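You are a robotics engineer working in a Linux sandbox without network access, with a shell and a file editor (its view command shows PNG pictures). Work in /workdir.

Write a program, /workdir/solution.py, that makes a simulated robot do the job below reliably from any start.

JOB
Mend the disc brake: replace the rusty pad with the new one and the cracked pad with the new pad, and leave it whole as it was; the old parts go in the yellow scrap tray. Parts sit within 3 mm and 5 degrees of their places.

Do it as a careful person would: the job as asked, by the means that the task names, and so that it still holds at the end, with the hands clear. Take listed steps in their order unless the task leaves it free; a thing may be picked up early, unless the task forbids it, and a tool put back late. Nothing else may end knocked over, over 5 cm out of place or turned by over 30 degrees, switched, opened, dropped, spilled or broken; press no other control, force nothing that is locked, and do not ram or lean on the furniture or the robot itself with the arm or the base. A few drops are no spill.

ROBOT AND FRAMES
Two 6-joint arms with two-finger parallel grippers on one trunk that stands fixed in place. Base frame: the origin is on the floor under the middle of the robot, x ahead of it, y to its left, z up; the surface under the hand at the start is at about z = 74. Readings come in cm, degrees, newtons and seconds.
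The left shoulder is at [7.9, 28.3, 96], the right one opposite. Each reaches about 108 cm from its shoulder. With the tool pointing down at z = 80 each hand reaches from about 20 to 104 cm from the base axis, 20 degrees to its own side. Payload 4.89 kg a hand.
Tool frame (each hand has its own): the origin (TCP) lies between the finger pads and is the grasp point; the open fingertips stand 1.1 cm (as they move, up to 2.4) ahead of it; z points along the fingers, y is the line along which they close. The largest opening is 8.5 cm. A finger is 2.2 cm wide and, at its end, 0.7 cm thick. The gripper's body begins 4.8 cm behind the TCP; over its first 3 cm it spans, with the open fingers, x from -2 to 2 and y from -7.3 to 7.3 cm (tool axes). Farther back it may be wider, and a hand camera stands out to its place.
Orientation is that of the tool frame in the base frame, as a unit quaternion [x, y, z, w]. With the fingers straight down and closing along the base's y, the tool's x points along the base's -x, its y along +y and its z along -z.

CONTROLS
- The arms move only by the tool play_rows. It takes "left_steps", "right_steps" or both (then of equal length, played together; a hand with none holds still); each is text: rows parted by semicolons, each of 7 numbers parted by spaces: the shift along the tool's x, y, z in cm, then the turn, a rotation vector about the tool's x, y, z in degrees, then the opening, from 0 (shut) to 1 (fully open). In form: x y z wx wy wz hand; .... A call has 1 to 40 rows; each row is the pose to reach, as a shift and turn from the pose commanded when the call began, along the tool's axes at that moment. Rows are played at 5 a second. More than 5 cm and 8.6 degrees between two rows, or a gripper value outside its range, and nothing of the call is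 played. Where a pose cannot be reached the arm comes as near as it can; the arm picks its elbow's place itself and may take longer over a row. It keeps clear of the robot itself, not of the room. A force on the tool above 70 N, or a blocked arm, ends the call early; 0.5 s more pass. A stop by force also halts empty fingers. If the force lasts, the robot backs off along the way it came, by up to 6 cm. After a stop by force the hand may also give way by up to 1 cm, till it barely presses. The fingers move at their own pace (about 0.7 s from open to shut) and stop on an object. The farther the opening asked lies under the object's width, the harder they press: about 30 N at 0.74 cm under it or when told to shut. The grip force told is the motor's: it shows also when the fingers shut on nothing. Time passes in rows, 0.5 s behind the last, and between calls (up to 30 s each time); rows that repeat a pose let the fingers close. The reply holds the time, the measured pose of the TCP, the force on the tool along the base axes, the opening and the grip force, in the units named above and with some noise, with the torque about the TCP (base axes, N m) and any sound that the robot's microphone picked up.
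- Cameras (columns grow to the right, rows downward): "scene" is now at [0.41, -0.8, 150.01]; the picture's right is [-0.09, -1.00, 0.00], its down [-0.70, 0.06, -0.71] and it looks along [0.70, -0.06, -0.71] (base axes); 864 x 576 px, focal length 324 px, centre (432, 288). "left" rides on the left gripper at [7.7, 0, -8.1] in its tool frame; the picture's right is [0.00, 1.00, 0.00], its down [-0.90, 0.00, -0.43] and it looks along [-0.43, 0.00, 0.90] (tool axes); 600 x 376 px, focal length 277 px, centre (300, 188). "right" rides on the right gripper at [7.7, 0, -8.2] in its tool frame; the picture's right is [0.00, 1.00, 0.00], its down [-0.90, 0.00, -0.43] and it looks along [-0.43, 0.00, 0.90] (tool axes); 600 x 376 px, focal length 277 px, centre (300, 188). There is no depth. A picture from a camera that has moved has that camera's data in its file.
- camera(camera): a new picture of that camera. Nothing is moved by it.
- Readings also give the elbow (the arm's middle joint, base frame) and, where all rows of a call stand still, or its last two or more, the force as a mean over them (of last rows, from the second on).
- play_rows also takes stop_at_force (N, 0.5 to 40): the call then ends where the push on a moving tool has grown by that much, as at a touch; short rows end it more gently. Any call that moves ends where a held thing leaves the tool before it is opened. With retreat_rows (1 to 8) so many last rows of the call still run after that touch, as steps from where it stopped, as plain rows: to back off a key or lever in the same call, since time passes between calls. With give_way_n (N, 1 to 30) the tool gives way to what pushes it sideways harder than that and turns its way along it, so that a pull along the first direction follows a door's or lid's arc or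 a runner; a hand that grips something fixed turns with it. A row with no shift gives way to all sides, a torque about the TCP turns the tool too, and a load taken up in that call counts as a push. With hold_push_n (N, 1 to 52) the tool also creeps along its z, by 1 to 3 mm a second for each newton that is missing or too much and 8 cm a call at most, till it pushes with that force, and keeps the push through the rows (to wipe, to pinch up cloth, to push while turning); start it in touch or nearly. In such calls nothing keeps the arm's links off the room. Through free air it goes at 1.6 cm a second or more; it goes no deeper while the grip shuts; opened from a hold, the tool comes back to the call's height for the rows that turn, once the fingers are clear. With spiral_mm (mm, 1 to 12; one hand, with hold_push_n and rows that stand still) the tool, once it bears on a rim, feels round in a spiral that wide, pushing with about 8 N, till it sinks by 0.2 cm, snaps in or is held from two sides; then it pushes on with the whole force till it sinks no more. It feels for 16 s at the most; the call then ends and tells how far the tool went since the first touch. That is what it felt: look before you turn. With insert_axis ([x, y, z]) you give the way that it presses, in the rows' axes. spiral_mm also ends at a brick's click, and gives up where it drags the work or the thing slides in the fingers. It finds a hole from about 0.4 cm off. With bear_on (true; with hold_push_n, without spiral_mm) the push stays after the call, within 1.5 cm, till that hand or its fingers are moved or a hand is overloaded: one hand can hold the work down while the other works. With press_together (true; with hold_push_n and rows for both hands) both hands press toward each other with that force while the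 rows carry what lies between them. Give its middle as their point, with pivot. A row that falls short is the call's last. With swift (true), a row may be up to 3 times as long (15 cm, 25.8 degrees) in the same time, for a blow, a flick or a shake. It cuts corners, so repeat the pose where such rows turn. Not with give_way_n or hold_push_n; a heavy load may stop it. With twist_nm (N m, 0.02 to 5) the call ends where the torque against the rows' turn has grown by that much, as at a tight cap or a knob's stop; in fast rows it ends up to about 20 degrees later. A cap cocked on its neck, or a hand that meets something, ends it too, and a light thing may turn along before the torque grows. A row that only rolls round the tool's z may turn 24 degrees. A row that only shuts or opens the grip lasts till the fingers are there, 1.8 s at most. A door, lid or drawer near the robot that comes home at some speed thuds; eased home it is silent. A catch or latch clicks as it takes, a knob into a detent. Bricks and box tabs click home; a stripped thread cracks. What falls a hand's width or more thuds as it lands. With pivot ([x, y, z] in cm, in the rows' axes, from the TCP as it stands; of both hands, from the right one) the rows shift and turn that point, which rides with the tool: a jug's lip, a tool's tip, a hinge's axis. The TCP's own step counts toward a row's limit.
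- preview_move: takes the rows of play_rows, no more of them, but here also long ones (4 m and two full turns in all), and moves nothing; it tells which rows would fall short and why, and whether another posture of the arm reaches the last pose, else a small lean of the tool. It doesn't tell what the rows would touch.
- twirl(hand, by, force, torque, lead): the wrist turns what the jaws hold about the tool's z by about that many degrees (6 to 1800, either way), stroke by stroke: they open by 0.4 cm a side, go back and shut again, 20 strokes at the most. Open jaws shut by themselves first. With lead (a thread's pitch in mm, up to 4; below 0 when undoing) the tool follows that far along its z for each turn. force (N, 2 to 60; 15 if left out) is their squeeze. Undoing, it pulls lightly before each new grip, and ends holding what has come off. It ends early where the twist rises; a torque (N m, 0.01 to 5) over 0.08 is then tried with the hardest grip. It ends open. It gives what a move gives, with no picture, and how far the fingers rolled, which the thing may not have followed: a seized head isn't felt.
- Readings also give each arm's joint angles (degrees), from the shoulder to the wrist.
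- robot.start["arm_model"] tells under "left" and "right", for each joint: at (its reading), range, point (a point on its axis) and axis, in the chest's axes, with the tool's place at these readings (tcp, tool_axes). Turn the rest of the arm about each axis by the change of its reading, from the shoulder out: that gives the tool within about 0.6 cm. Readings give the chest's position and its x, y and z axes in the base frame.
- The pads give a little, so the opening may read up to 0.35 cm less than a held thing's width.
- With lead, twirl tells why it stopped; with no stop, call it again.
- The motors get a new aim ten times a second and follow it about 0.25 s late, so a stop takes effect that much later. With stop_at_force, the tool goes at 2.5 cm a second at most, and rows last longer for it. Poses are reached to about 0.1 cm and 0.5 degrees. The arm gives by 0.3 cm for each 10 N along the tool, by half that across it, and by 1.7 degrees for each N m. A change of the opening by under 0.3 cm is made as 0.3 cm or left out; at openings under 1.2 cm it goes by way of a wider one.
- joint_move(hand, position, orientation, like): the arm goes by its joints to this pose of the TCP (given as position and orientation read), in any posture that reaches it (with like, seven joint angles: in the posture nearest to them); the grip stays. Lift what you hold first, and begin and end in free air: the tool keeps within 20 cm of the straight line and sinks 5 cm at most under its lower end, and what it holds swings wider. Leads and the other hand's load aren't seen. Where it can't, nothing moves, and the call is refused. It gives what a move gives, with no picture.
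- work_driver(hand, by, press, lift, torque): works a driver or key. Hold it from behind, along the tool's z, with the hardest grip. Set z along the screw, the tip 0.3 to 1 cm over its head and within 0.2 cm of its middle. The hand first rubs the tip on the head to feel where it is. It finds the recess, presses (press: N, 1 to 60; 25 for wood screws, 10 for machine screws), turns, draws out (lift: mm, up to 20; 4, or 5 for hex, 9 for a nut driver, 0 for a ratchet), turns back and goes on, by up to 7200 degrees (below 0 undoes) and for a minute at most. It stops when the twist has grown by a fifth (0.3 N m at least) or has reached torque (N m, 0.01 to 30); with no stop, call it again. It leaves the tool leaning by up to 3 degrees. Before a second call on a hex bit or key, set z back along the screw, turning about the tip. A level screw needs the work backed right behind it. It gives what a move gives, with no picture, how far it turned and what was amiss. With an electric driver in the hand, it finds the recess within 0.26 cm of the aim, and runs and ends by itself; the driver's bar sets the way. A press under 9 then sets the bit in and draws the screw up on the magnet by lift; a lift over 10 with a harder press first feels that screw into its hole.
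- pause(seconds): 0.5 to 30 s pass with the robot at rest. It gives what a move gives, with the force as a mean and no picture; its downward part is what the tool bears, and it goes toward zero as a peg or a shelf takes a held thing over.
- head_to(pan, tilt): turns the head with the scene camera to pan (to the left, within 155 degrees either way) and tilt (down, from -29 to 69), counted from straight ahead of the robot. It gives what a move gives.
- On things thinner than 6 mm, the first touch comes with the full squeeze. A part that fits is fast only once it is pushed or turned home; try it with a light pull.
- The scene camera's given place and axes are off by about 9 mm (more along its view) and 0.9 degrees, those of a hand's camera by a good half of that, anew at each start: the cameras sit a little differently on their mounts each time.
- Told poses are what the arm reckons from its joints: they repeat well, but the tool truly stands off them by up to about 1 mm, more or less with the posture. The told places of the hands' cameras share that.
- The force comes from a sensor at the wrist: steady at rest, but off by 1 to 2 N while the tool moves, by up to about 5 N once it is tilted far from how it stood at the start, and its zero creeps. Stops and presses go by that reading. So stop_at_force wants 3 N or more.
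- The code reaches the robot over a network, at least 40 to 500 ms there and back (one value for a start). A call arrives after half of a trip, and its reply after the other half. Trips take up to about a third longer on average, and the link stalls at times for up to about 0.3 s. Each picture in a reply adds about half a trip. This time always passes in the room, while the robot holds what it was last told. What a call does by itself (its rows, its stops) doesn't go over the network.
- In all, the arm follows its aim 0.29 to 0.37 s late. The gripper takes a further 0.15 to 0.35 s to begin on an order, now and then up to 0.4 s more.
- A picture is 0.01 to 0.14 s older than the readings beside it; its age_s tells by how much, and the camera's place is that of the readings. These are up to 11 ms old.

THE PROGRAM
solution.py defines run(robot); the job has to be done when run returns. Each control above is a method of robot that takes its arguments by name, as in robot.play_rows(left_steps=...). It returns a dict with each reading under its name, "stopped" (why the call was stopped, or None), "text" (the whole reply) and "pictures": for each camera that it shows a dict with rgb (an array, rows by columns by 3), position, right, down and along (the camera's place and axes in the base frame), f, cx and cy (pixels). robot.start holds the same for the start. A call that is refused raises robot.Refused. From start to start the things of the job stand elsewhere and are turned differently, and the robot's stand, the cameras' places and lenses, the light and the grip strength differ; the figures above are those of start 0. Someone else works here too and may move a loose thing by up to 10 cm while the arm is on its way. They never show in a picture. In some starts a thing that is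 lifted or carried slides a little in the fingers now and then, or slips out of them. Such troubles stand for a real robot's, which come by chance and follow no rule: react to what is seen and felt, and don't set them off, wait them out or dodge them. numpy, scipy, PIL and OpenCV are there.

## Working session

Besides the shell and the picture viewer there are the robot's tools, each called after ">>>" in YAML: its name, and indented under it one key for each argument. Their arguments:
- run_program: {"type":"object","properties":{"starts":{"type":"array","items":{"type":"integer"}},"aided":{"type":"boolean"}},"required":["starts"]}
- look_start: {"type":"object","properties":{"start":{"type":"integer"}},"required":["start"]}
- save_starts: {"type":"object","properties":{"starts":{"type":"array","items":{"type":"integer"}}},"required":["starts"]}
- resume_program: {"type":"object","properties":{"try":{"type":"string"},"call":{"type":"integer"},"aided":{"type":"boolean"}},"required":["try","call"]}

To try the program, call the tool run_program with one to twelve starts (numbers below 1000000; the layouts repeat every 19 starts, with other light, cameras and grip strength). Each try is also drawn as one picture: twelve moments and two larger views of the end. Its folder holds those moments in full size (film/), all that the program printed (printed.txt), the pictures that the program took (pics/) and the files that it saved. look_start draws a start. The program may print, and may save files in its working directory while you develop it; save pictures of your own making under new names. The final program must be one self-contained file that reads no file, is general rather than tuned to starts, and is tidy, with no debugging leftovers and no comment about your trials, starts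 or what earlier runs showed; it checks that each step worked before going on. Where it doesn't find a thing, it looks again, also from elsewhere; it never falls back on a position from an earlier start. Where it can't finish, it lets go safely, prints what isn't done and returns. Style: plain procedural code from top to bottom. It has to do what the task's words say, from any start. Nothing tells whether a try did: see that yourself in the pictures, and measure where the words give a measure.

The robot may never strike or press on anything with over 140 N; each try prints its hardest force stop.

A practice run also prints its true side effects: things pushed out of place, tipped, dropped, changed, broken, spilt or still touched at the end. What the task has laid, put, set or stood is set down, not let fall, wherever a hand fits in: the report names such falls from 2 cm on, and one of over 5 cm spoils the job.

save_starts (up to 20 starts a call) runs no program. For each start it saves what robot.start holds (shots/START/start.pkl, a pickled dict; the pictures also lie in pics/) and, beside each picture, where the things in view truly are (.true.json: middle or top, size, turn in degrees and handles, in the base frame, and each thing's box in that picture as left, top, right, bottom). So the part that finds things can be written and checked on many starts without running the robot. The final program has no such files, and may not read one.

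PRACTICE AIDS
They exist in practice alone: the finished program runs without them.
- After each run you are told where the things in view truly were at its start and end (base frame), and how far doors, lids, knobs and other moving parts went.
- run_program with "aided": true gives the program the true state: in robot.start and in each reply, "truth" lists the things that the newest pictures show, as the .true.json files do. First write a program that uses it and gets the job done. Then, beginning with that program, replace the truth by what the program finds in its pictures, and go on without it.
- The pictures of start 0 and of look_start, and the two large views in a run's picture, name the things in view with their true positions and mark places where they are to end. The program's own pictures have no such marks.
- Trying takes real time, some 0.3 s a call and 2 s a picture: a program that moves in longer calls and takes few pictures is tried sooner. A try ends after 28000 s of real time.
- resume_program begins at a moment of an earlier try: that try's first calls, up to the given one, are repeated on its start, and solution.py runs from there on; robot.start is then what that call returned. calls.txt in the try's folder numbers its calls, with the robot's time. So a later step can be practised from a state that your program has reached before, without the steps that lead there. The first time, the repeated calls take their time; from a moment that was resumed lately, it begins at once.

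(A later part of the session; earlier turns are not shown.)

View /workdir/v/end400.png

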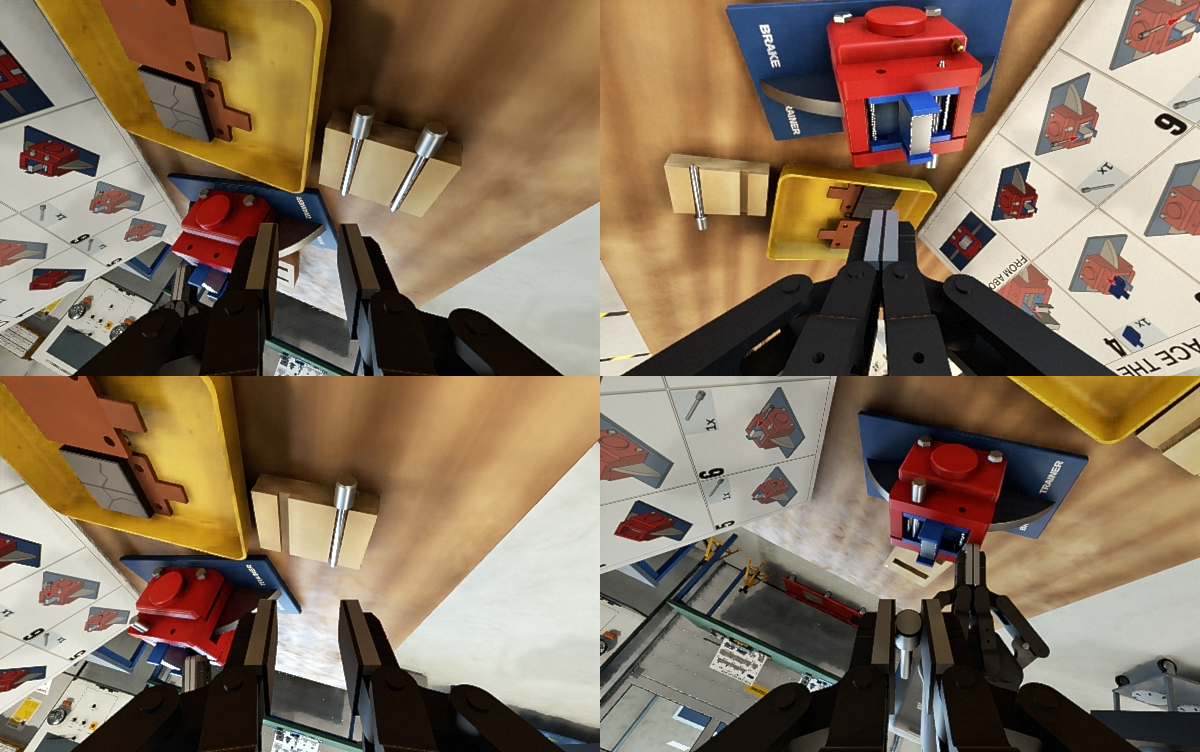

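>>> run_program:
  starts: [412,413,414,415,416,417,418,422,517,6001,70003,123456]
  aided: false

```text
start 412: the program ran to its end; ended at 1393 s after 495 calls; force stops 0; side effects: none; picture: runs/039_start412/film.png
truly, at the start (base frame, cm): red brake caliper middle [78.2, 10.9, 78.6], turned 90.0 degrees; new pad middle [81.5, 35.4, 78.9], turned 90.0 degrees; new pad middle [81.5, 29.6, 78.9], turned -90.0 degrees; pad spring middle [78.2, 10.9, 83.4], turned -90.0 degrees; pad pin middle [76.2, 10.1, 82.4], turned -90.0 degrees; pad pin middle [80.2, 10.1, 82.4], turned -90.0 degrees; rusty pad middle [78.2, 12.3, 81.1], turned 90.0 degrees; cracked pad middle [78.2, 9.5, 81.1], turned -90.0 degrees; yellow scrap tray top [79.0, -15.7, 74.4], turned -92.0 degrees; yellow scrap tray middle [79.0, -15.7, 75.5], turned -92.0 degrees; dowel pin middle [69.0, -37.0, 75.9], turned -90.0 degrees
truly, at the end (base frame, cm): red brake caliper middle [78.4, 10.9, 78.6], turned 89.0 degrees; new pad middle [78.4, 12.3, 81.1], turned 90.0 degrees; new pad middle [78.4, 9.5, 81.1], turned -90.0 degrees; pad spring middle [78.4, 11.1, 83.4], turned -90.0 degrees; pad pin middle [76.4, 10.2, 82.4], turned 2.0 degrees; pad pin middle [80.4, 10.2, 82.4], turned 1.0 degrees; rusty pad middle [75.1, -16.0, 75.1], turned 19.0 degrees; cracked pad middle [82.9, -15.4, 75.1], turned -95.0 degrees; yellow scrap tray top [79.0, -15.7, 74.4], turned -92.0 degrees; idler spindle middle [69.0, -45.5, 76.2], turned -90.0 degrees; dowel pin middle [69.0, -41.0, 75.9], turned -90.0 degrees; dowel pin middle [69.0, -37.0, 75.9], turned -90.0 degrees; drive gear middle [74.0, -45.5, 78.2], turned -90.0 degrees; relief spring middle [74.0, -41.0,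 75.8], turned -90.0 degrees; relief plunger middle [74.0, -37.0, 75.6], turned -90.0 degrees
put back the spring: the spring slipped out of the fingers
the brake is mended

start 413: the program ran to its end; ended at 1087 s after 443 calls; force stops 0; side effects: none; picture: runs/039_start413/film.png
truly, at the start (base frame, cm): red brake caliper middle [82.3, 8.4, 78.6], turned 86.0 degrees; new pad middle [91.5, 25.4, 78.9], turned 90.0 degrees; new pad middle [91.5, 19.6, 78.9], turned -90.0 degrees; pad spring middle [82.3, 8.4, 83.4], turned -94.0 degrees; pad pin middle [80.2, 7.8, 82.4], turned -94.0 degrees; pad pin middle [84.2, 7.5, 82.4], turned -94.0 degrees; rusty pad middle [82.4, 9.8, 81.1], turned 86.0 degrees; cracked pad middle [82.2, 7.0, 81.1], turned -94.0 degrees; yellow scrap tray top [84.1, -28.7, 74.4], turned -96.0 degrees; yellow scrap tray middle [84.1, -28.7, 75.5], turned -96.0 degrees; dowel pin middle [79.0, -47.0, 75.9], turned -90.0 degrees; dowel pin middle [79.0, -51.0, 75.9], turned -90.0 degrees
truly, at the end (base frame, cm): red brake caliper middle [82.5, 8.5, 78.6], turned 86.0 degrees; new pad middle [82.6, 9.9, 81.1], turned 86.0 degrees; new pad middle [82.4, 7.1, 81.1], turned -94.0 degrees; pad spring middle [82.5, 8.5, 83.4], turned -94.0 degrees; pad pin middle [80.4, 7.9, 82.4], turned -2.0 degrees; pad pin middle [84.4, 7.6, 82.4], turned -3.0 degrees; rusty pad middle [80.1, -28.5, 75.1], turned -113.0 degrees; cracked pad middle [88.2, -28.8, 75.1], turned 55.0 degrees; yellow scrap tray top [84.1, -28.7, 74.4], turned -96.0 degrees; idler spindle middle [79.0, -55.5, 76.2], turned -90.0 degrees
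the brake is mended

start 414: the program ran to its end; ended at 1367 s after 512 calls; force stops 0; side effects: none; picture: runs/039_start414/film.png
truly, at the start (base frame, cm): red brake caliper middle [87.5, 10.9, 78.6], turned 94.0 degrees; new pad middle [86.5, 30.4, 78.9], turned 90.0 degrees; new pad middle [86.5, 24.6, 78.9], turned -90.0 degrees; pad spring middle [87.5, 10.9, 83.4], turned -86.0 degrees; pad pin middle [85.6, 10.0, 82.4], turned -86.0 degrees; rusty pad middle [87.4, 12.3, 81.1], turned 94.0 degrees; cracked pad middle [87.6, 9.5, 81.1], turned -86.0 degrees; yellow scrap tray top [84.2, -21.2, 74.4], turned -84.0 degrees; yellow scrap tray middle [84.2, -21.2, 75.5], turned -84.0 degrees; dowel pin middle [74.0, -42.0, 75.9], turned -90.0 degrees; relief plunger middle [79.0, -42.0, 75.6], turned -90.0 degrees; dowel pin middle [74.0, -46.0, 75.9], turned -90.0 degrees; relief spring middle [79.0, -46.0, 75.8], turned -90.0 degrees; idler spindle middle [74.0, -50.5, 76.2], turned -90.0 degrees
truly, at the end (base frame, cm): red brake caliper middle [87.8, 11.0, 78.6], turned 94.0 degrees; new pad middle [87.7, 12.3, 81.1], turned 94.0 degrees; new pad middle [87.8, 9.6, 81.1], turned -86.0 degrees; pad spring middle [87.8, 11.0, 83.4], turned -87.0 degrees; pad pin middle [85.8, 10.1, 82.4], turned -177.0 degrees; pad pin middle [89.8, 10.4, 82.4], turned 6.0 degrees; rusty pad middle [86.6, -21.1, 75.1], turned 81.0 degrees; cracked pad middle [80.4, -22.0, 75.1], turned 80.0 degrees; yellow scrap tray top [84.3, -21.3, 74.4], turned -84.0 degrees; idler spindle middle [74.0, -50.5, 76.2], turned -90.0 degrees; drive gear middle [79.0, -50.5, 78.2], turned -90.0 degrees
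put the first old pad in the tray: the old pad slipped out of the fingers
the brake is mended

start 415: the program ran to its end; ended at 1053 s after 434 calls; force stops 0; side effects: none; picture: runs/039_start415/film.png
truly, at the start (base frame, cm): red brake caliper middle [80.6, 19.0, 78.6], turned 82.0 degrees; new pad middle [86.5, 35.4, 78.9], turned 90.0 degrees; new pad middle [86.5, 29.6, 78.9], turned -90.0 degrees; pad spring middle [80.6, 19.0, 83.4], turned -98.0 degrees; pad pin middle [78.5, 18.5, 82.4], turned -98.0 degrees; pad pin middle [82.5, 18.0, 82.4], turned -98.0 degrees; rusty pad middle [80.8, 20.4, 81.1], turned 82.0 degrees; cracked pad middle [80.4, 17.6, 81.1], turned -98.0 degrees; yellow scrap tray top [80.0, -13.9, 74.4], turned -77.0 degrees; yellow scrap tray middle [80.0, -13.9, 75.5], turned -77.0 degrees; dowel pin middle [74.0, -37.0, 75.9], turned -90.0 degrees
truly, at the end (base frame, cm): red brake caliper middle [80.9, 19.1, 78.6], turned 80.0 degrees; new pad middle [81.1, 20.5, 81.1], turned 82.0 degrees; new pad middle [80.7, 17.8, 81.1], turned -98.0 degrees; pad spring middle [80.9, 19.1, 83.4], turned -98.0 degrees; pad pin middle [78.8, 18.7, 82.4], turned 172.0 degrees; pad pin middle [82.8, 18.1, 82.4], turned -6.0 degrees; rusty pad middle [76.4, -15.3, 75.1], turned 104.0 degrees; cracked pad middle [84.1, -13.6, 75.1], turned -76.0 degrees; yellow scrap tray top [80.0, -13.9, 74.4], turned -77.0 degrees; idler spindle middle [74.0, -45.5, 76.2], turned -90.0 degrees; drive gear middle [79.0, -45.5, 78.2], turned -90.0 degrees
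the brake is mended

start 416: the program ran to its end; ended at 1181 s after 439 calls; force stops 0; side effects: none; picture: runs/039_start416/film.png
truly, at the start (base frame, cm): red brake caliper middle [86.2, 4.3, 78.6], turned 92.0 degrees; new pad middle [81.5, 25.4, 78.9], turned 90.0 degrees; new pad middle [81.5, 19.6, 78.9], turned -90.0 degrees; pad spring middle [86.2, 4.3, 83.4], turned -88.0 degrees; pad pin middle [84.2, 3.4, 82.4], turned -88.0 degrees; pad pin middle [88.2, 3.6, 82.4], turned -88.0 degrees; rusty pad middle [86.1, 5.7, 81.1], turned 92.0 degrees; cracked pad middle [86.2, 2.9, 81.1], turned -88.0 degrees; yellow scrap tray top [85.9, -29.1, 74.4], turned -51.0 degrees; dowel pin middle [69.0, -47.0, 75.9], turned -90.0 degrees; yellow scrap tray middle [85.9, -29.1, 75.5], turned -51.0 degrees; relief plunger middle [74.0, -47.0, 75.6], turned -90.0 degrees; dowel pin middle [69.0, -51.0, 75.9], turned -90.0 degrees; relief spring middle [74.0, -51.0, 75.8], turned -90.0 degrees; drive gear middle [74.0, -55.5, 78.2], turned -90.0 degrees; idler spindle middle [69.0, -55.5, 76.2], turned -90.0 degrees
truly, at the end (base frame, cm): red brake caliper middle [86.4, 4.3, 78.6], turned 93.0 degrees; new pad middle [86.3, 5.7, 81.1], turned 92.0 degrees; new pad middle [86.5, 2.9, 81.1], turned -88.0 degrees; pad spring middle [86.4, 4.4, 83.4], turned -88.0 degrees; pad pin middle [84.4, 3.5, 82.4], turned 12.0 degrees; pad pin middle [88.4, 3.7, 82.4], turned 16.0 degrees; rusty pad middle [83.0, -32.0, 75.1], turned 128.0 degrees; cracked pad middle [89.4, -27.2, 75.1], turned -52.0 degrees; yellow scrap tray top [85.9, -29.1, 74.4], turned -51.0 degrees; dowel pin middle [69.0, -51.0, 75.9], turned -90.0 degrees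; idler spindle middle [69.0, -55.5, 76.2], turned -90.0 degrees; drive gear middle [74.0, -55.5, 78.2], turned -90.0 degrees; relief plunger middle [74.0, -47.0, 75.6], turned -90.0 degrees; relief spring middle [74.0, -51.0, 75.8], turned -90.0 degrees
the brake is mended

start 417: the program ran to its end; ended at 1188 s after 440 calls; force stops 0; side effects: none; picture: runs/039_start417/film.png
truly, at the start (base frame, cm): red brake caliper middle [83.2, 9.5, 78.6], turned 96.0 degrees; new pad middle [81.5, 25.4, 78.9], turned 90.0 degrees; new pad middle [81.5, 19.6, 78.9], turned -90.0 degrees; pad spring middle [83.2, 9.5, 83.4], turned -84.0 degrees; pad pin middle [81.3, 8.5, 82.4], turned -84.0 degrees; rusty pad middle [83.0, 10.8, 81.1], turned 96.0 degrees; cracked pad middle [83.3, 8.1, 81.1], turned -84.0 degrees; yellow scrap tray top [84.5, -22.9, 74.4], turned -127.0 degrees; yellow scrap tray middle [84.5, -22.9, 75.5], turned -127.0 degrees
truly, at the end (base frame, cm): red brake caliper middle [83.4, 9.5, 78.6], turned 96.0 degrees; new pad middle [83.2, 10.9, 81.1], turned 96.0 degrees; new pad middle [83.6, 8.2, 81.1], turned -84.0 degrees; pad spring middle [83.4, 9.5, 83.4], turned -84.0 degrees; pad pin middle [81.5, 8.6, 82.4], turned 179.0 degrees; pad pin middle [85.4, 9.0, 82.4], turned 7.0 degrees; rusty pad middle [87.9, -24.8, 75.1], turned -127.0 degrees; cracked pad middle [81.8, -19.9, 75.1], turned 53.0 degrees; yellow scrap tray top [84.5, -22.9, 74.4], turned -127.0 degrees; dowel pin middle [69.0, -51.0, 75.9], turned -90.0 degrees; idler spindle middle [69.0, -55.5, 76.2], turned -90.0 degrees; drive gear middle [74.0, -55.5, 78.2], turned -90.0 degrees
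the brake is mended

start 418: the program ran to its end; ended at 1095 s after 431 calls; force stops 0; side effects: none; picture: runs/039_start418/film.png
truly, at the start (base frame, cm): red brake caliper middle [79.2, 14.1, 78.6], turned 84.0 degrees; new pad middle [81.5, 30.4, 78.9], turned 90.0 degrees; new pad middle [81.5, 24.6, 78.9], turned -90.0 degrees; pad spring middle [79.2, 14.1, 83.4], turned -96.0 degrees; pad pin middle [77.2, 13.5, 82.4], turned -96.0 degrees; pad pin middle [81.1, 13.1, 82.4], turned -96.0 degrees; rusty pad middle [79.4, 15.4, 81.1], turned 84.0 degrees; cracked pad middle [79.1, 12.7, 81.1], turned -96.0 degrees; yellow scrap tray top [73.6, -23.2, 74.4], turned -83.0 degrees; yellow scrap tray middle [73.6, -23.2, 75.5], turned -83.0 degrees; dowel pin middle [69.0, -42.0, 75.9], turned -90.0 degrees; relief plunger middle [74.0, -42.0, 75.6], turned -90.0 degrees; dowel pin middle [69.0, -46.0, 75.9], turned -90.0 degrees; relief spring middle [74.0, -46.0, 75.8], turned -90.0 degrees; idler spindle middle [69.0, -50.5, 76.2], turned -90.0 degrees; drive gear middle [74.0, -50.5, 78.2], turned -90.0 degrees
truly, at the end (base frame, cm): red brake caliper middle [79.4, 14.1, 78.6], turned 83.0 degrees; new pad middle [79.6, 15.5, 81.1], turned 84.0 degrees; new pad middle [79.3, 12.7, 81.1], turned -96.0 degrees; pad spring middle [79.5, 14.2, 83.4], turned -96.0 degrees; pad pin middle [77.4, 13.6, 82.4], turned 172.0 degrees; pad pin middle [81.4, 13.2, 82.4], turned 173.0 degrees; rusty pad middle [69.7, -24.1, 75.1], turned 98.0 degrees; cracked pad middle [77.6, -23.2, 75.1], turned -82.0 degrees; yellow scrap tray top [73.6, -23.2, 74.4], turned -83.0 degrees; idler spindle middle [69.0, -50.5, 76.2], turned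 -90.0 degrees; dowel pin middle [69.0, -42.0, 75.9], turned -90.0 degrees; drive gear middle [74.0, -50.5, 78.2], turned -90.0 degrees
the brake is mended

start 422: the program ran to its end; ended at 1142 s after 450 calls; force stops 0; side effects: none; picture: runs/039_start422/film.png
truly, at the start (base frame, cm): red brake caliper middle [82.6, 3.1, 78.6], turned 96.0 degrees; new pad middle [81.5, 25.4, 78.9], turned 90.0 degrees; new pad middle [81.5, 19.6, 78.9], turned -90.0 degrees; pad spring middle [82.6, 3.1, 83.4], turned -84.0 degrees; pad pin middle [80.6, 2.1, 82.4], turned -84.0 degrees; rusty pad middle [82.4, 4.5, 81.1], turned 96.0 degrees; cracked pad middle [82.7, 1.7, 81.1], turned -84.0 degrees; yellow scrap tray top [70.6, -19.9, 74.4], turned -90.0 degrees; yellow scrap tray middle [70.6, -19.9, 75.5], turned -90.0 degrees; dowel pin middle [69.0, -47.0, 75.9], turned -90.0 degrees; relief plunger middle [74.0, -47.0, 75.6], turned -90.0 degrees
truly, at the end (base frame, cm): red brake caliper middle [82.7, 3.1, 78.6], turned 98.0 degrees; new pad middle [82.6, 4.5, 81.1], turned 96.0 degrees; new pad middle [82.9, 1.7, 81.1], turned -85.0 degrees; pad spring middle [82.7, 3.1, 83.4], turned -84.0 degrees; pad pin middle [80.8, 2.2, 82.4], turned 7.0 degrees; pad pin middle [84.7, 2.5, 82.4], turned 7.0 degrees; rusty pad middle [66.8, -20.5, 75.1], turned 92.0 degrees; cracked pad middle [74.6, -20.5, 75.1], turned -88.0 degrees; yellow scrap tray top [70.6, -19.9, 74.4], turned -90.0 degrees; dowel pin middle [69.0, -51.0, 75.9], turned -90.0 degrees; idler spindle middle [69.0, -55.5, 76.2], turned -90.0 degrees; drive gear middle [74.0, -55.5, 78.2], turned -90.0 degrees; relief spring middle [74.0, -51.0, 75.8], turned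 -90.0 degrees
fit the second new pad: the new pad doesn't sit in its seat
the brake is mended

start 517: the program ran to its end; ended at 1177 s after 445 calls; force stops 0; side effects: none; picture: runs/039_start517/film.png
truly, at the start (base frame, cm): red brake caliper middle [82.6, 3.1, 78.6], turned 96.0 degrees; new pad middle [81.5, 25.4, 78.9], turned 90.0 degrees; new pad middle [81.5, 19.6, 78.9], turned -90.0 degrees; pad spring middle [82.6, 3.1, 83.4], turned -84.0 degrees; pad pin middle [80.6, 2.1, 82.4], turned -84.0 degrees; rusty pad middle [82.4, 4.5, 81.1], turned 96.0 degrees; cracked pad middle [82.7, 1.7, 81.1], turned -84.0 degrees; yellow scrap tray top [70.6, -19.9, 74.4], turned -90.0 degrees; yellow scrap tray middle [70.6, -19.9, 75.5], turned -90.0 degrees; dowel pin middle [69.0, -47.0, 75.9], turned -90.0 degrees; relief plunger middle [74.0, -47.0, 75.6], turned -90.0 degrees; dowel pin middle [69.0, -51.0, 75.9], turned -90.0 degrees
truly, at the end (base frame, cm): red brake caliper middle [82.7, 3.1, 78.6], turned 94.0 degrees; new pad middle [82.5, 4.5, 81.1], turned 96.0 degrees; new pad middle [82.8, 1.7, 81.1], turned -84.0 degrees; pad spring middle [82.8, 3.1, 83.4], turned -84.0 degrees; pad pin middle [80.8, 2.2, 82.4], turned 10.0 degrees; pad pin middle [84.8, 2.5, 82.4], turned 6.0 degrees; rusty pad middle [66.7, -20.0, 75.1], turned 92.0 degrees; cracked pad middle [74.6, -20.2, 75.1], turned -88.0 degrees; yellow scrap tray top [70.6, -19.9, 74.4], turned -90.0 degrees; dowel pin middle [69.0, -47.0, 75.9], turned -90.0 degrees; dowel pin middle [69.0, -51.0, 75.9], turned -90.0 degrees; idler spindle middle [69.0, -55.5, 76.2], turned -90.0 degrees; drive gear middle [74.0, -55.5, 78.2], turned -90.0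 degrees; relief spring middle [74.0, -51.0, 75.8], turned -90.0 degrees
the brake is mended

start 6001: the program ran to its end; ended at 1173 s after 446 calls; force stops 0; side effects: none; picture: runs/039_start6001/film.png
truly, at the start (base frame, cm): red brake caliper middle [80.6, 19.0, 78.6], turned 82.0 degrees; new pad middle [86.5, 35.4, 78.9], turned 90.0 degrees; new pad middle [86.5, 29.6, 78.9], turned -90.0 degrees; pad spring middle [80.6, 19.0, 83.4], turned -98.0 degrees; pad pin middle [78.5, 18.5, 82.4], turned -98.0 degrees; rusty pad middle [80.8, 20.4, 81.1], turned 82.0 degrees; cracked pad middle [80.4, 17.6, 81.1], turned -98.0 degrees; yellow scrap tray top [80.0, -13.9, 74.4], turned -77.0 degrees; yellow scrap tray middle [80.0, -13.9, 75.5], turned -77.0 degrees; dowel pin middle [74.0, -41.0, 75.9], turned -90.0 degrees; idler spindle middle [74.0, -45.5, 76.2], turned -90.0 degrees
truly, at the end (base frame, cm): red brake caliper middle [80.9, 19.2, 78.6], turned 84.0 degrees; new pad middle [81.1, 20.6, 81.1], turned 82.0 degrees; new pad middle [80.8, 17.9, 81.1], turned -98.0 degrees; pad spring middle [80.9, 19.2, 83.4], turned -98.0 degrees; pad pin middle [78.8, 18.7, 82.4], turned 172.0 degrees; pad pin middle [82.8, 18.2, 82.4], turned 171.0 degrees; rusty pad middle [76.1, -15.5, 75.1], turned 100.0 degrees; cracked pad middle [83.9, -13.7, 75.1], turned -80.0 degrees; yellow scrap tray top [80.0, -13.9, 74.4], turned -77.0 degrees; dowel pin middle [74.0, -37.0, 75.9], turned -90.0 degrees; drive gear middle [79.0, -45.5, 78.2], turned -90.0 degrees; relief plunger middle [79.0, -37.0, 75.6], turned -90.0 degrees
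the brake is mended

start 70003: the program ran to its end; ended at 1124 s after 435 calls; force stops 0; side effects: none; picture: runs/039_start70003/film.png
truly, at the start (base frame, cm): red brake caliper middle [85.5, 15.6, 78.6], turned 83.0 degrees; new pad middle [81.5, 35.4, 78.9], turned 90.0 degrees; new pad middle [81.5, 29.6, 78.9], turned -90.0 degrees; pad spring middle [85.5, 15.6, 83.4], turned -97.0 degrees; pad pin middle [83.5, 15.0, 82.4], turned -97.0 degrees; pad pin middle [87.4, 14.6, 82.4], turned -97.0 degrees; rusty pad middle [85.7, 17.0, 81.1], turned 83.0 degrees; cracked pad middle [85.4, 14.2, 81.1], turned -97.0 degrees; yellow scrap tray top [84.6, -10.0, 74.4], turned -71.0 degrees; dowel pin middle [69.0, -37.0, 75.9], turned -90.0 degrees; relief plunger middle [74.0, -37.0, 75.6], turned -90.0 degrees; dowel pin middle [69.0, -41.0, 75.9], turned -90.0 degrees; relief spring middle [74.0, -41.0, 75.8], turned -90.0 degrees; idler spindle middle [69.0, -45.5, 76.2], turned -90.0 degrees; yellow scrap tray middle [84.6, -10.0, 75.5], turned -71.0 degrees; drive gear middle [74.0, -45.5, 78.2], turned -90.0 degrees
truly, at the end (base frame, cm): red brake caliper middle [85.8, 15.7, 78.6], turned 83.0 degrees; new pad middle [86.0, 17.0, 81.1], turned 83.0 degrees; new pad middle [85.6, 14.3, 81.1], turned -97.0 degrees; pad spring middle [85.8, 15.6, 83.4], turned -97.0 degrees; pad pin middle [83.7, 15.1, 82.4], turned 171.0 degrees; pad pin middle [87.7, 14.7, 82.4], turned 169.0 degrees; rusty pad middle [81.2, -11.5, 75.1], turned 110.0 degrees; cracked pad middle [88.4, -9.1, 75.1], turned 110.0 degrees; yellow scrap tray top [84.6, -10.0, 74.4], turned -71.0 degrees; idler spindle middle [69.0, -45.5, 76.2],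 turned -90.0 degrees; dowel pin middle [69.0, -41.0, 75.9], turned -90.0 degrees; dowel pin middle [69.0, -37.0, 75.9], turned -90.0 degrees; drive gear middle [74.0, -45.5, 78.2], turned -90.0 degrees; relief plunger middle [74.0, -37.0, 75.6], turned -90.0 degrees
the brake is mended

start 123456: the program ran to its end; ended at 1136 s after 436 calls; force stops 0; side effects: none; picture: runs/039_start123456/film.png
truly, at the start (base frame, cm): red brake caliper middle [78.2, 10.9, 78.6], turned 90.0 degrees; new pad middle [81.5, 35.4, 78.9], turned 90.0 degrees; new pad middle [81.5, 29.6, 78.9], turned -90.0 degrees; pad spring middle [78.2, 10.9, 83.4], turned -90.0 degrees; pad pin middle [76.2, 10.1, 82.4], turned -90.0 degrees; pad pin middle [80.2, 10.1, 82.4], turned -90.0 degrees; rusty pad middle [78.2, 12.3, 81.1], turned 90.0 degrees; cracked pad middle [78.2, 9.5, 81.1], turned -90.0 degrees; yellow scrap tray top [79.0, -15.7, 74.4], turned -92.0 degrees; dowel pin middle [69.0, -37.0, 75.9], turned -90.0 degrees; yellow scrap tray middle [79.0, -15.7, 75.5], turned -92.0 degrees; relief plunger middle [74.0, -37.0, 75.6], turned -90.0 degrees; dowel pin middle [69.0, -41.0, 75.9], turned -90.0 degrees; relief spring middle [74.0, -41.0, 75.8], turned -90.0 degrees; idler spindle middle [69.0, -45.5, 76.2], turned -90.0 degrees; drive gear middle [74.0, -45.5, 78.2], turned -90.0 degrees
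truly, at the end (base frame, cm): red brake caliper middle [78.4, 11.0, 78.6], turned 92.0 degrees; new pad middle [78.5, 12.4, 81.1], turned 90.0 degrees; new pad middle [78.5, 9.6, 81.1], turned -90.0 degrees; pad spring middle [78.4, 11.1, 83.4], turned -90.0 degrees; pad pin middle [76.4, 10.2, 82.4], turned 177.0 degrees; pad pin middle [80.4, 10.2, 82.4], turned 154.0 degrees; rusty pad middle [75.2, -15.0, 75.1], turned -96.0 degrees; cracked pad middle [82.9, -15.5, 75.1], turned 83.0 degrees; yellow scrap tray top [79.0, -15.7, 74.4], turned -92.0 degrees; idler spindle middle [69.0, -45.5, 76.2], turned -90.0 degrees; dowel pin middle [69.0, -41.0, 75.9], turned -90.0 degrees; dowel pin middle [69.0, -37.0, 75.9], turned -90.0 degrees; drive gear middle [74.0, -45.5, 78.2], turned -90.0 degrees; relief plunger middle [74.0, -37.0, 75.6], turned -90.0 degrees
the brake is mended
```

```bash
cd /workdir && cmp solution.py final_038.py && cmp solution.py runs/039_start422/solution.py && echo "solution.py = tried final build"; grep -n "open(\|pickle\|truth\|REPLAY" solution.py; grep -n "#" solution.py | grep -v -- "-----"; for d in runs/038_* runs/039_*; do echo "$d: $(tr '\n' '|' < $d/printed.txt)"; done
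python - <<'E'
import numpy as np
n=np.nan
D={412:([78.2,10.9,78.2,12.3,78.2,9.5,78.2,10.9,76.2,10.1,80.2,10.1],[78.4,10.9,78.4,12.3,78.4,9.5,78.4,11.1,76.4,10.2,80.4,10.2]),
413:([82.3,8.4,82.4,9.8,82.2,7.0,82.3,8.4,80.2,7.8,84.2,7.5],[82.5,8.5,82.6,9.9,82.4,7.1,82.5,8.5,80.4,7.9,84.4,7.6]),
414:([87.5,10.9,87.4,12.3,87.6,9.5,87.5,10.9,85.6,10.0,n,n],[87.8,11.0,87.7,12.3,87.8,9.6,87.8,11.0,85.8,10.1,89.8,10.4]),
415:([80.6,19.0,80.8,20.4,80.4,17.6,80.6,19.0,78.5,18.5,82.5,18.0],[80.9,19.1,81.1,20.5,80.7,17.8,80.9,19.1,78.8,18.7,82.8,18.1]),
416:([86.2,4.3,86.1,5.7,86.2,2.9,86.2,4.3,84.2,3.4,88.2,3.6],[86.4,4.3,86.3,5.7,86.5,2.9,86.4,4.4,84.4,3.5,88.4,3.7]),
417:([83.2,9.5,83.0,10.8,83.3,8.1,83.2,9.5,81.3,8.5,n,n],[83.4,9.5,83.2,10.9,83.6,8.2,83.4,9.5,81.5,8.6,85.4,9.0]),
418:([79.2,14.1,79.4,15.4,79.1,12.7,79.2,14.1,77.2,13.5,81.1,13.1],[79.4,14.1,79.6,15.5,79.3,12.7,79.5,14.2,77.4,13.6,81.4,13.2]),
422:([82.6,3.1,82.4,4.5,82.7,1.7,82.6,3.1,80.6,2.1,84.6,2.5],[82.7,3.1,82.6,4.5,82.9,1.7,82.7,3.1,80.8,2.2,84.7,2.5]),
517:([82.6,3.1,82.4,4.5,82.7,1.7,82.6,3.1,80.6,2.1,84.6,2.5],[82.7,3.1,82.5,4.5,82.8,1.7,82.8,3.1,80.8,2.2,84.8,2.5]),
6001:([80.6,19.0,80.8,20.4,80.4,17.6,80.6,19.0,78.5,18.5,82.5,18.0],[80.9,19.2,81.1,20.6,80.8,17.9,80.9,19.2,78.8,18.7,82.8,18.2]),
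70003:([85.5,15.6,85.7,17.0,85.4,14.2,85.5,15.6,83.5,15.0,87.4,14.6],[85.8,15.7,86.0,17.0,85.6,14.3,85.8,15.6,83.7,15.1,87.7,14.7]),
123456:([78.2,10.9,78.2,12.3,78.2,9.5,78.2,10.9,76.2,10.1,80.2,10.1],[78.4,11.0,78.5,12.4,78.5,9.6,78.4,11.1,76.4,10.2,80.4,10.2])}
for k,(a,b) in D.items():
    a,b=np.array(a).reshape(-1,2),np.array(b).reshape(-1,2)
    if np.isnan(a).any():
        v=(a[1]-a[2])/np.linalg.norm(a[1]-a[2]); a[5]=a[4]+4*np.array([v[1],-v[0]])
    d=b-a; print(k,'caliper moved %.1f mm'%(10*np.linalg.norm(d[0])),'parts off their seats (mm)',(10*np.linalg.norm(d[1:]-d[0],axis=1)).round(1))
E
```

```text
solution.py = tried final build
139:# width: where the job grips the part.
140:# looks: what shows of it, the half width of its slimmest feature, the tilts about x and y at which it rests.
141:# holds: ways to pick it up, each a place whose y the fingers close along, a width and a depth.
142:# berths: tilts about x and y to set it down at, the best group first.
454:GAP = 1.35  # how much wider than a part the fingers open
897:GIVE = 0.014  # how far the arm yields to a side force, in cm for each N
898:SEATED = 0.35  # how far a part's top may be felt off its proper height
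1608:# Each step: its name, what does it, its part and side, and how that part is to end.
runs/038_start400: the brake is mended|
runs/038_start401: put the first old pad in the tray: the old pad slipped out of the fingers|the brake is mended|
runs/038_start402: the brake is mended|
runs/038_start403: the brake is mended|
runs/038_start404: the brake is mended|
runs/038_start405: the brake is mended|
runs/038_start406: the brake is mended|
runs/038_start407: fit the second new pad: the new pad slipped out of the fingers|the brake is mended|
runs/038_start408: the brake is mended|
runs/038_start409: the brake is mended|
runs/038_start410: the brake is mended|
runs/038_start411: the brake is mended|
runs/039_start123456: the brake is mended|
runs/039_start412: put back the spring: the spring slipped out of the fingers|the brake is mended|
runs/039_start413: the brake is mended|
runs/039_start414: put the first old pad in the tray: the old pad slipped out of the fingers|the brake is mended|
runs/039_start415: the brake is mended|
runs/039_start416: the brake is mended|
runs/039_start417: the brake is mended|
runs/039_start418: the brake is mended|
runs/039_start422: fit the second new pad: the new pad doesn't sit in its seat|the brake is mended|
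runs/039_start517: the brake is mended|
runs/039_start6001: the brake is mended|
runs/039_start70003: the brake is mended|
412 caliper moved 2.0 mm parts off their seats (mm) [0. 0. 2. 1. 1.]
413 caliper moved 2.2 mm parts off their seats (mm) [0. 0. 0. 0. 0.]
414 caliper moved 3.2 mm parts off their seats (mm) [1.  1.  0.  1.  0.9]
415 caliper moved 3.2 mm parts off their seats (mm) [0. 1. 0. 1. 0.]
416 caliper moved 2.0 mm parts off their seats (mm) [0. 1. 1. 1. 1.]
417 caliper moved 2.0 mm parts off their seats (mm) [1.  1.4 0.  1.  1. ]
418 caliper moved 2.0 mm parts off their seats (mm) [1.  0.  1.4 1.  1.4]
422 caliper moved 1.0 mm parts off their seats (mm) [1.  1.  0.  1.4 0. ]
517 caliper moved 1.0 mm parts off their seats (mm) [0.  0.  1.  1.4 1. ]
6001 caliper moved 3.6 mm parts off their seats (mm) [0.  1.4 0.  0.  0. ]
70003 caliper moved 3.2 mm parts off their seats (mm) [1. 1. 1. 1. 0.]
123456 caliper moved 2.2 mm parts off their seats (mm) [1. 1. 1. 0. 0.]
```

View /workdir/runs/039_start422/film.png

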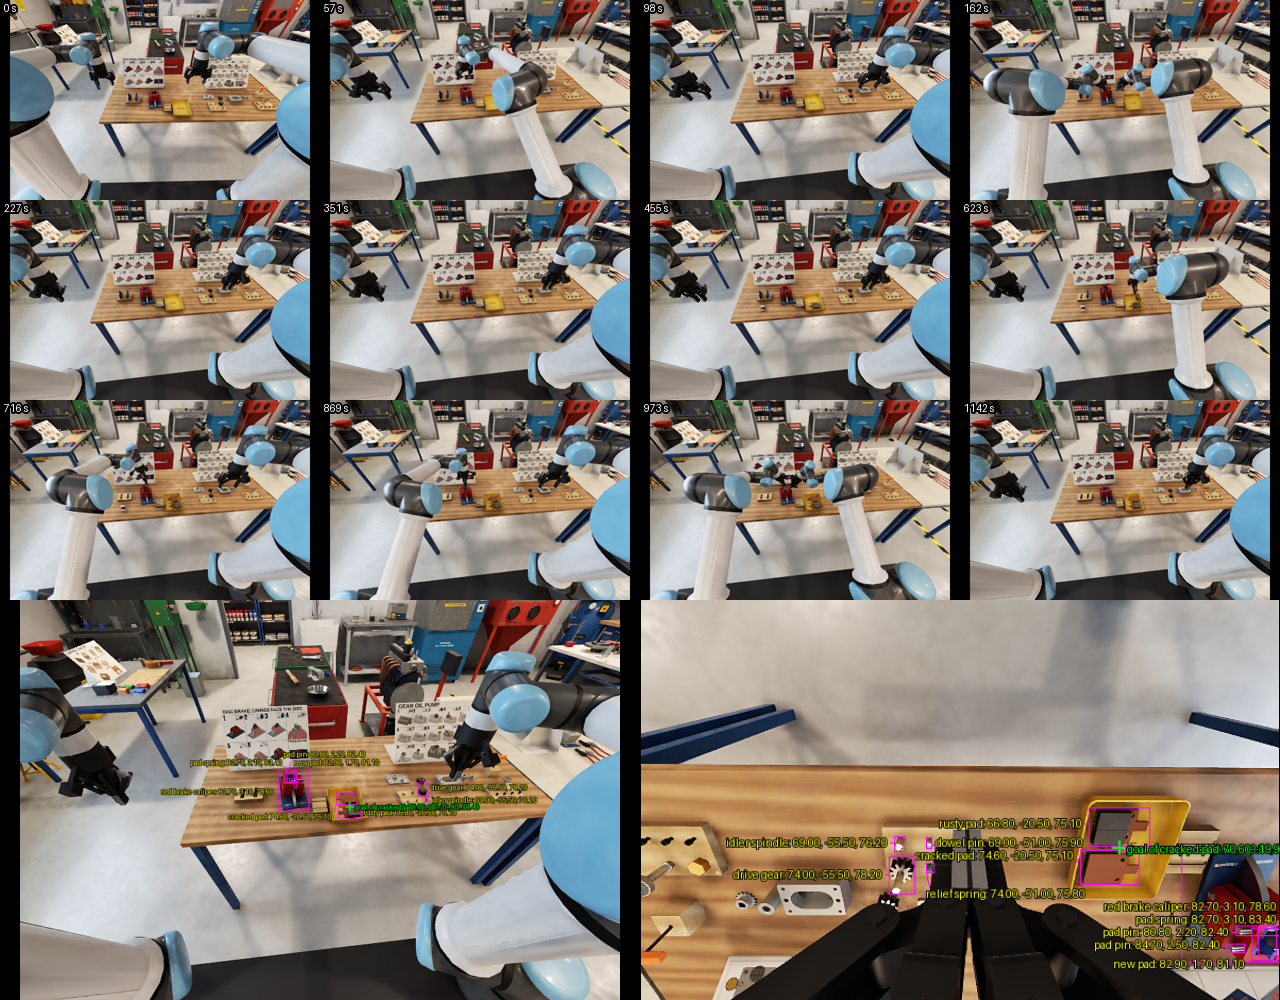

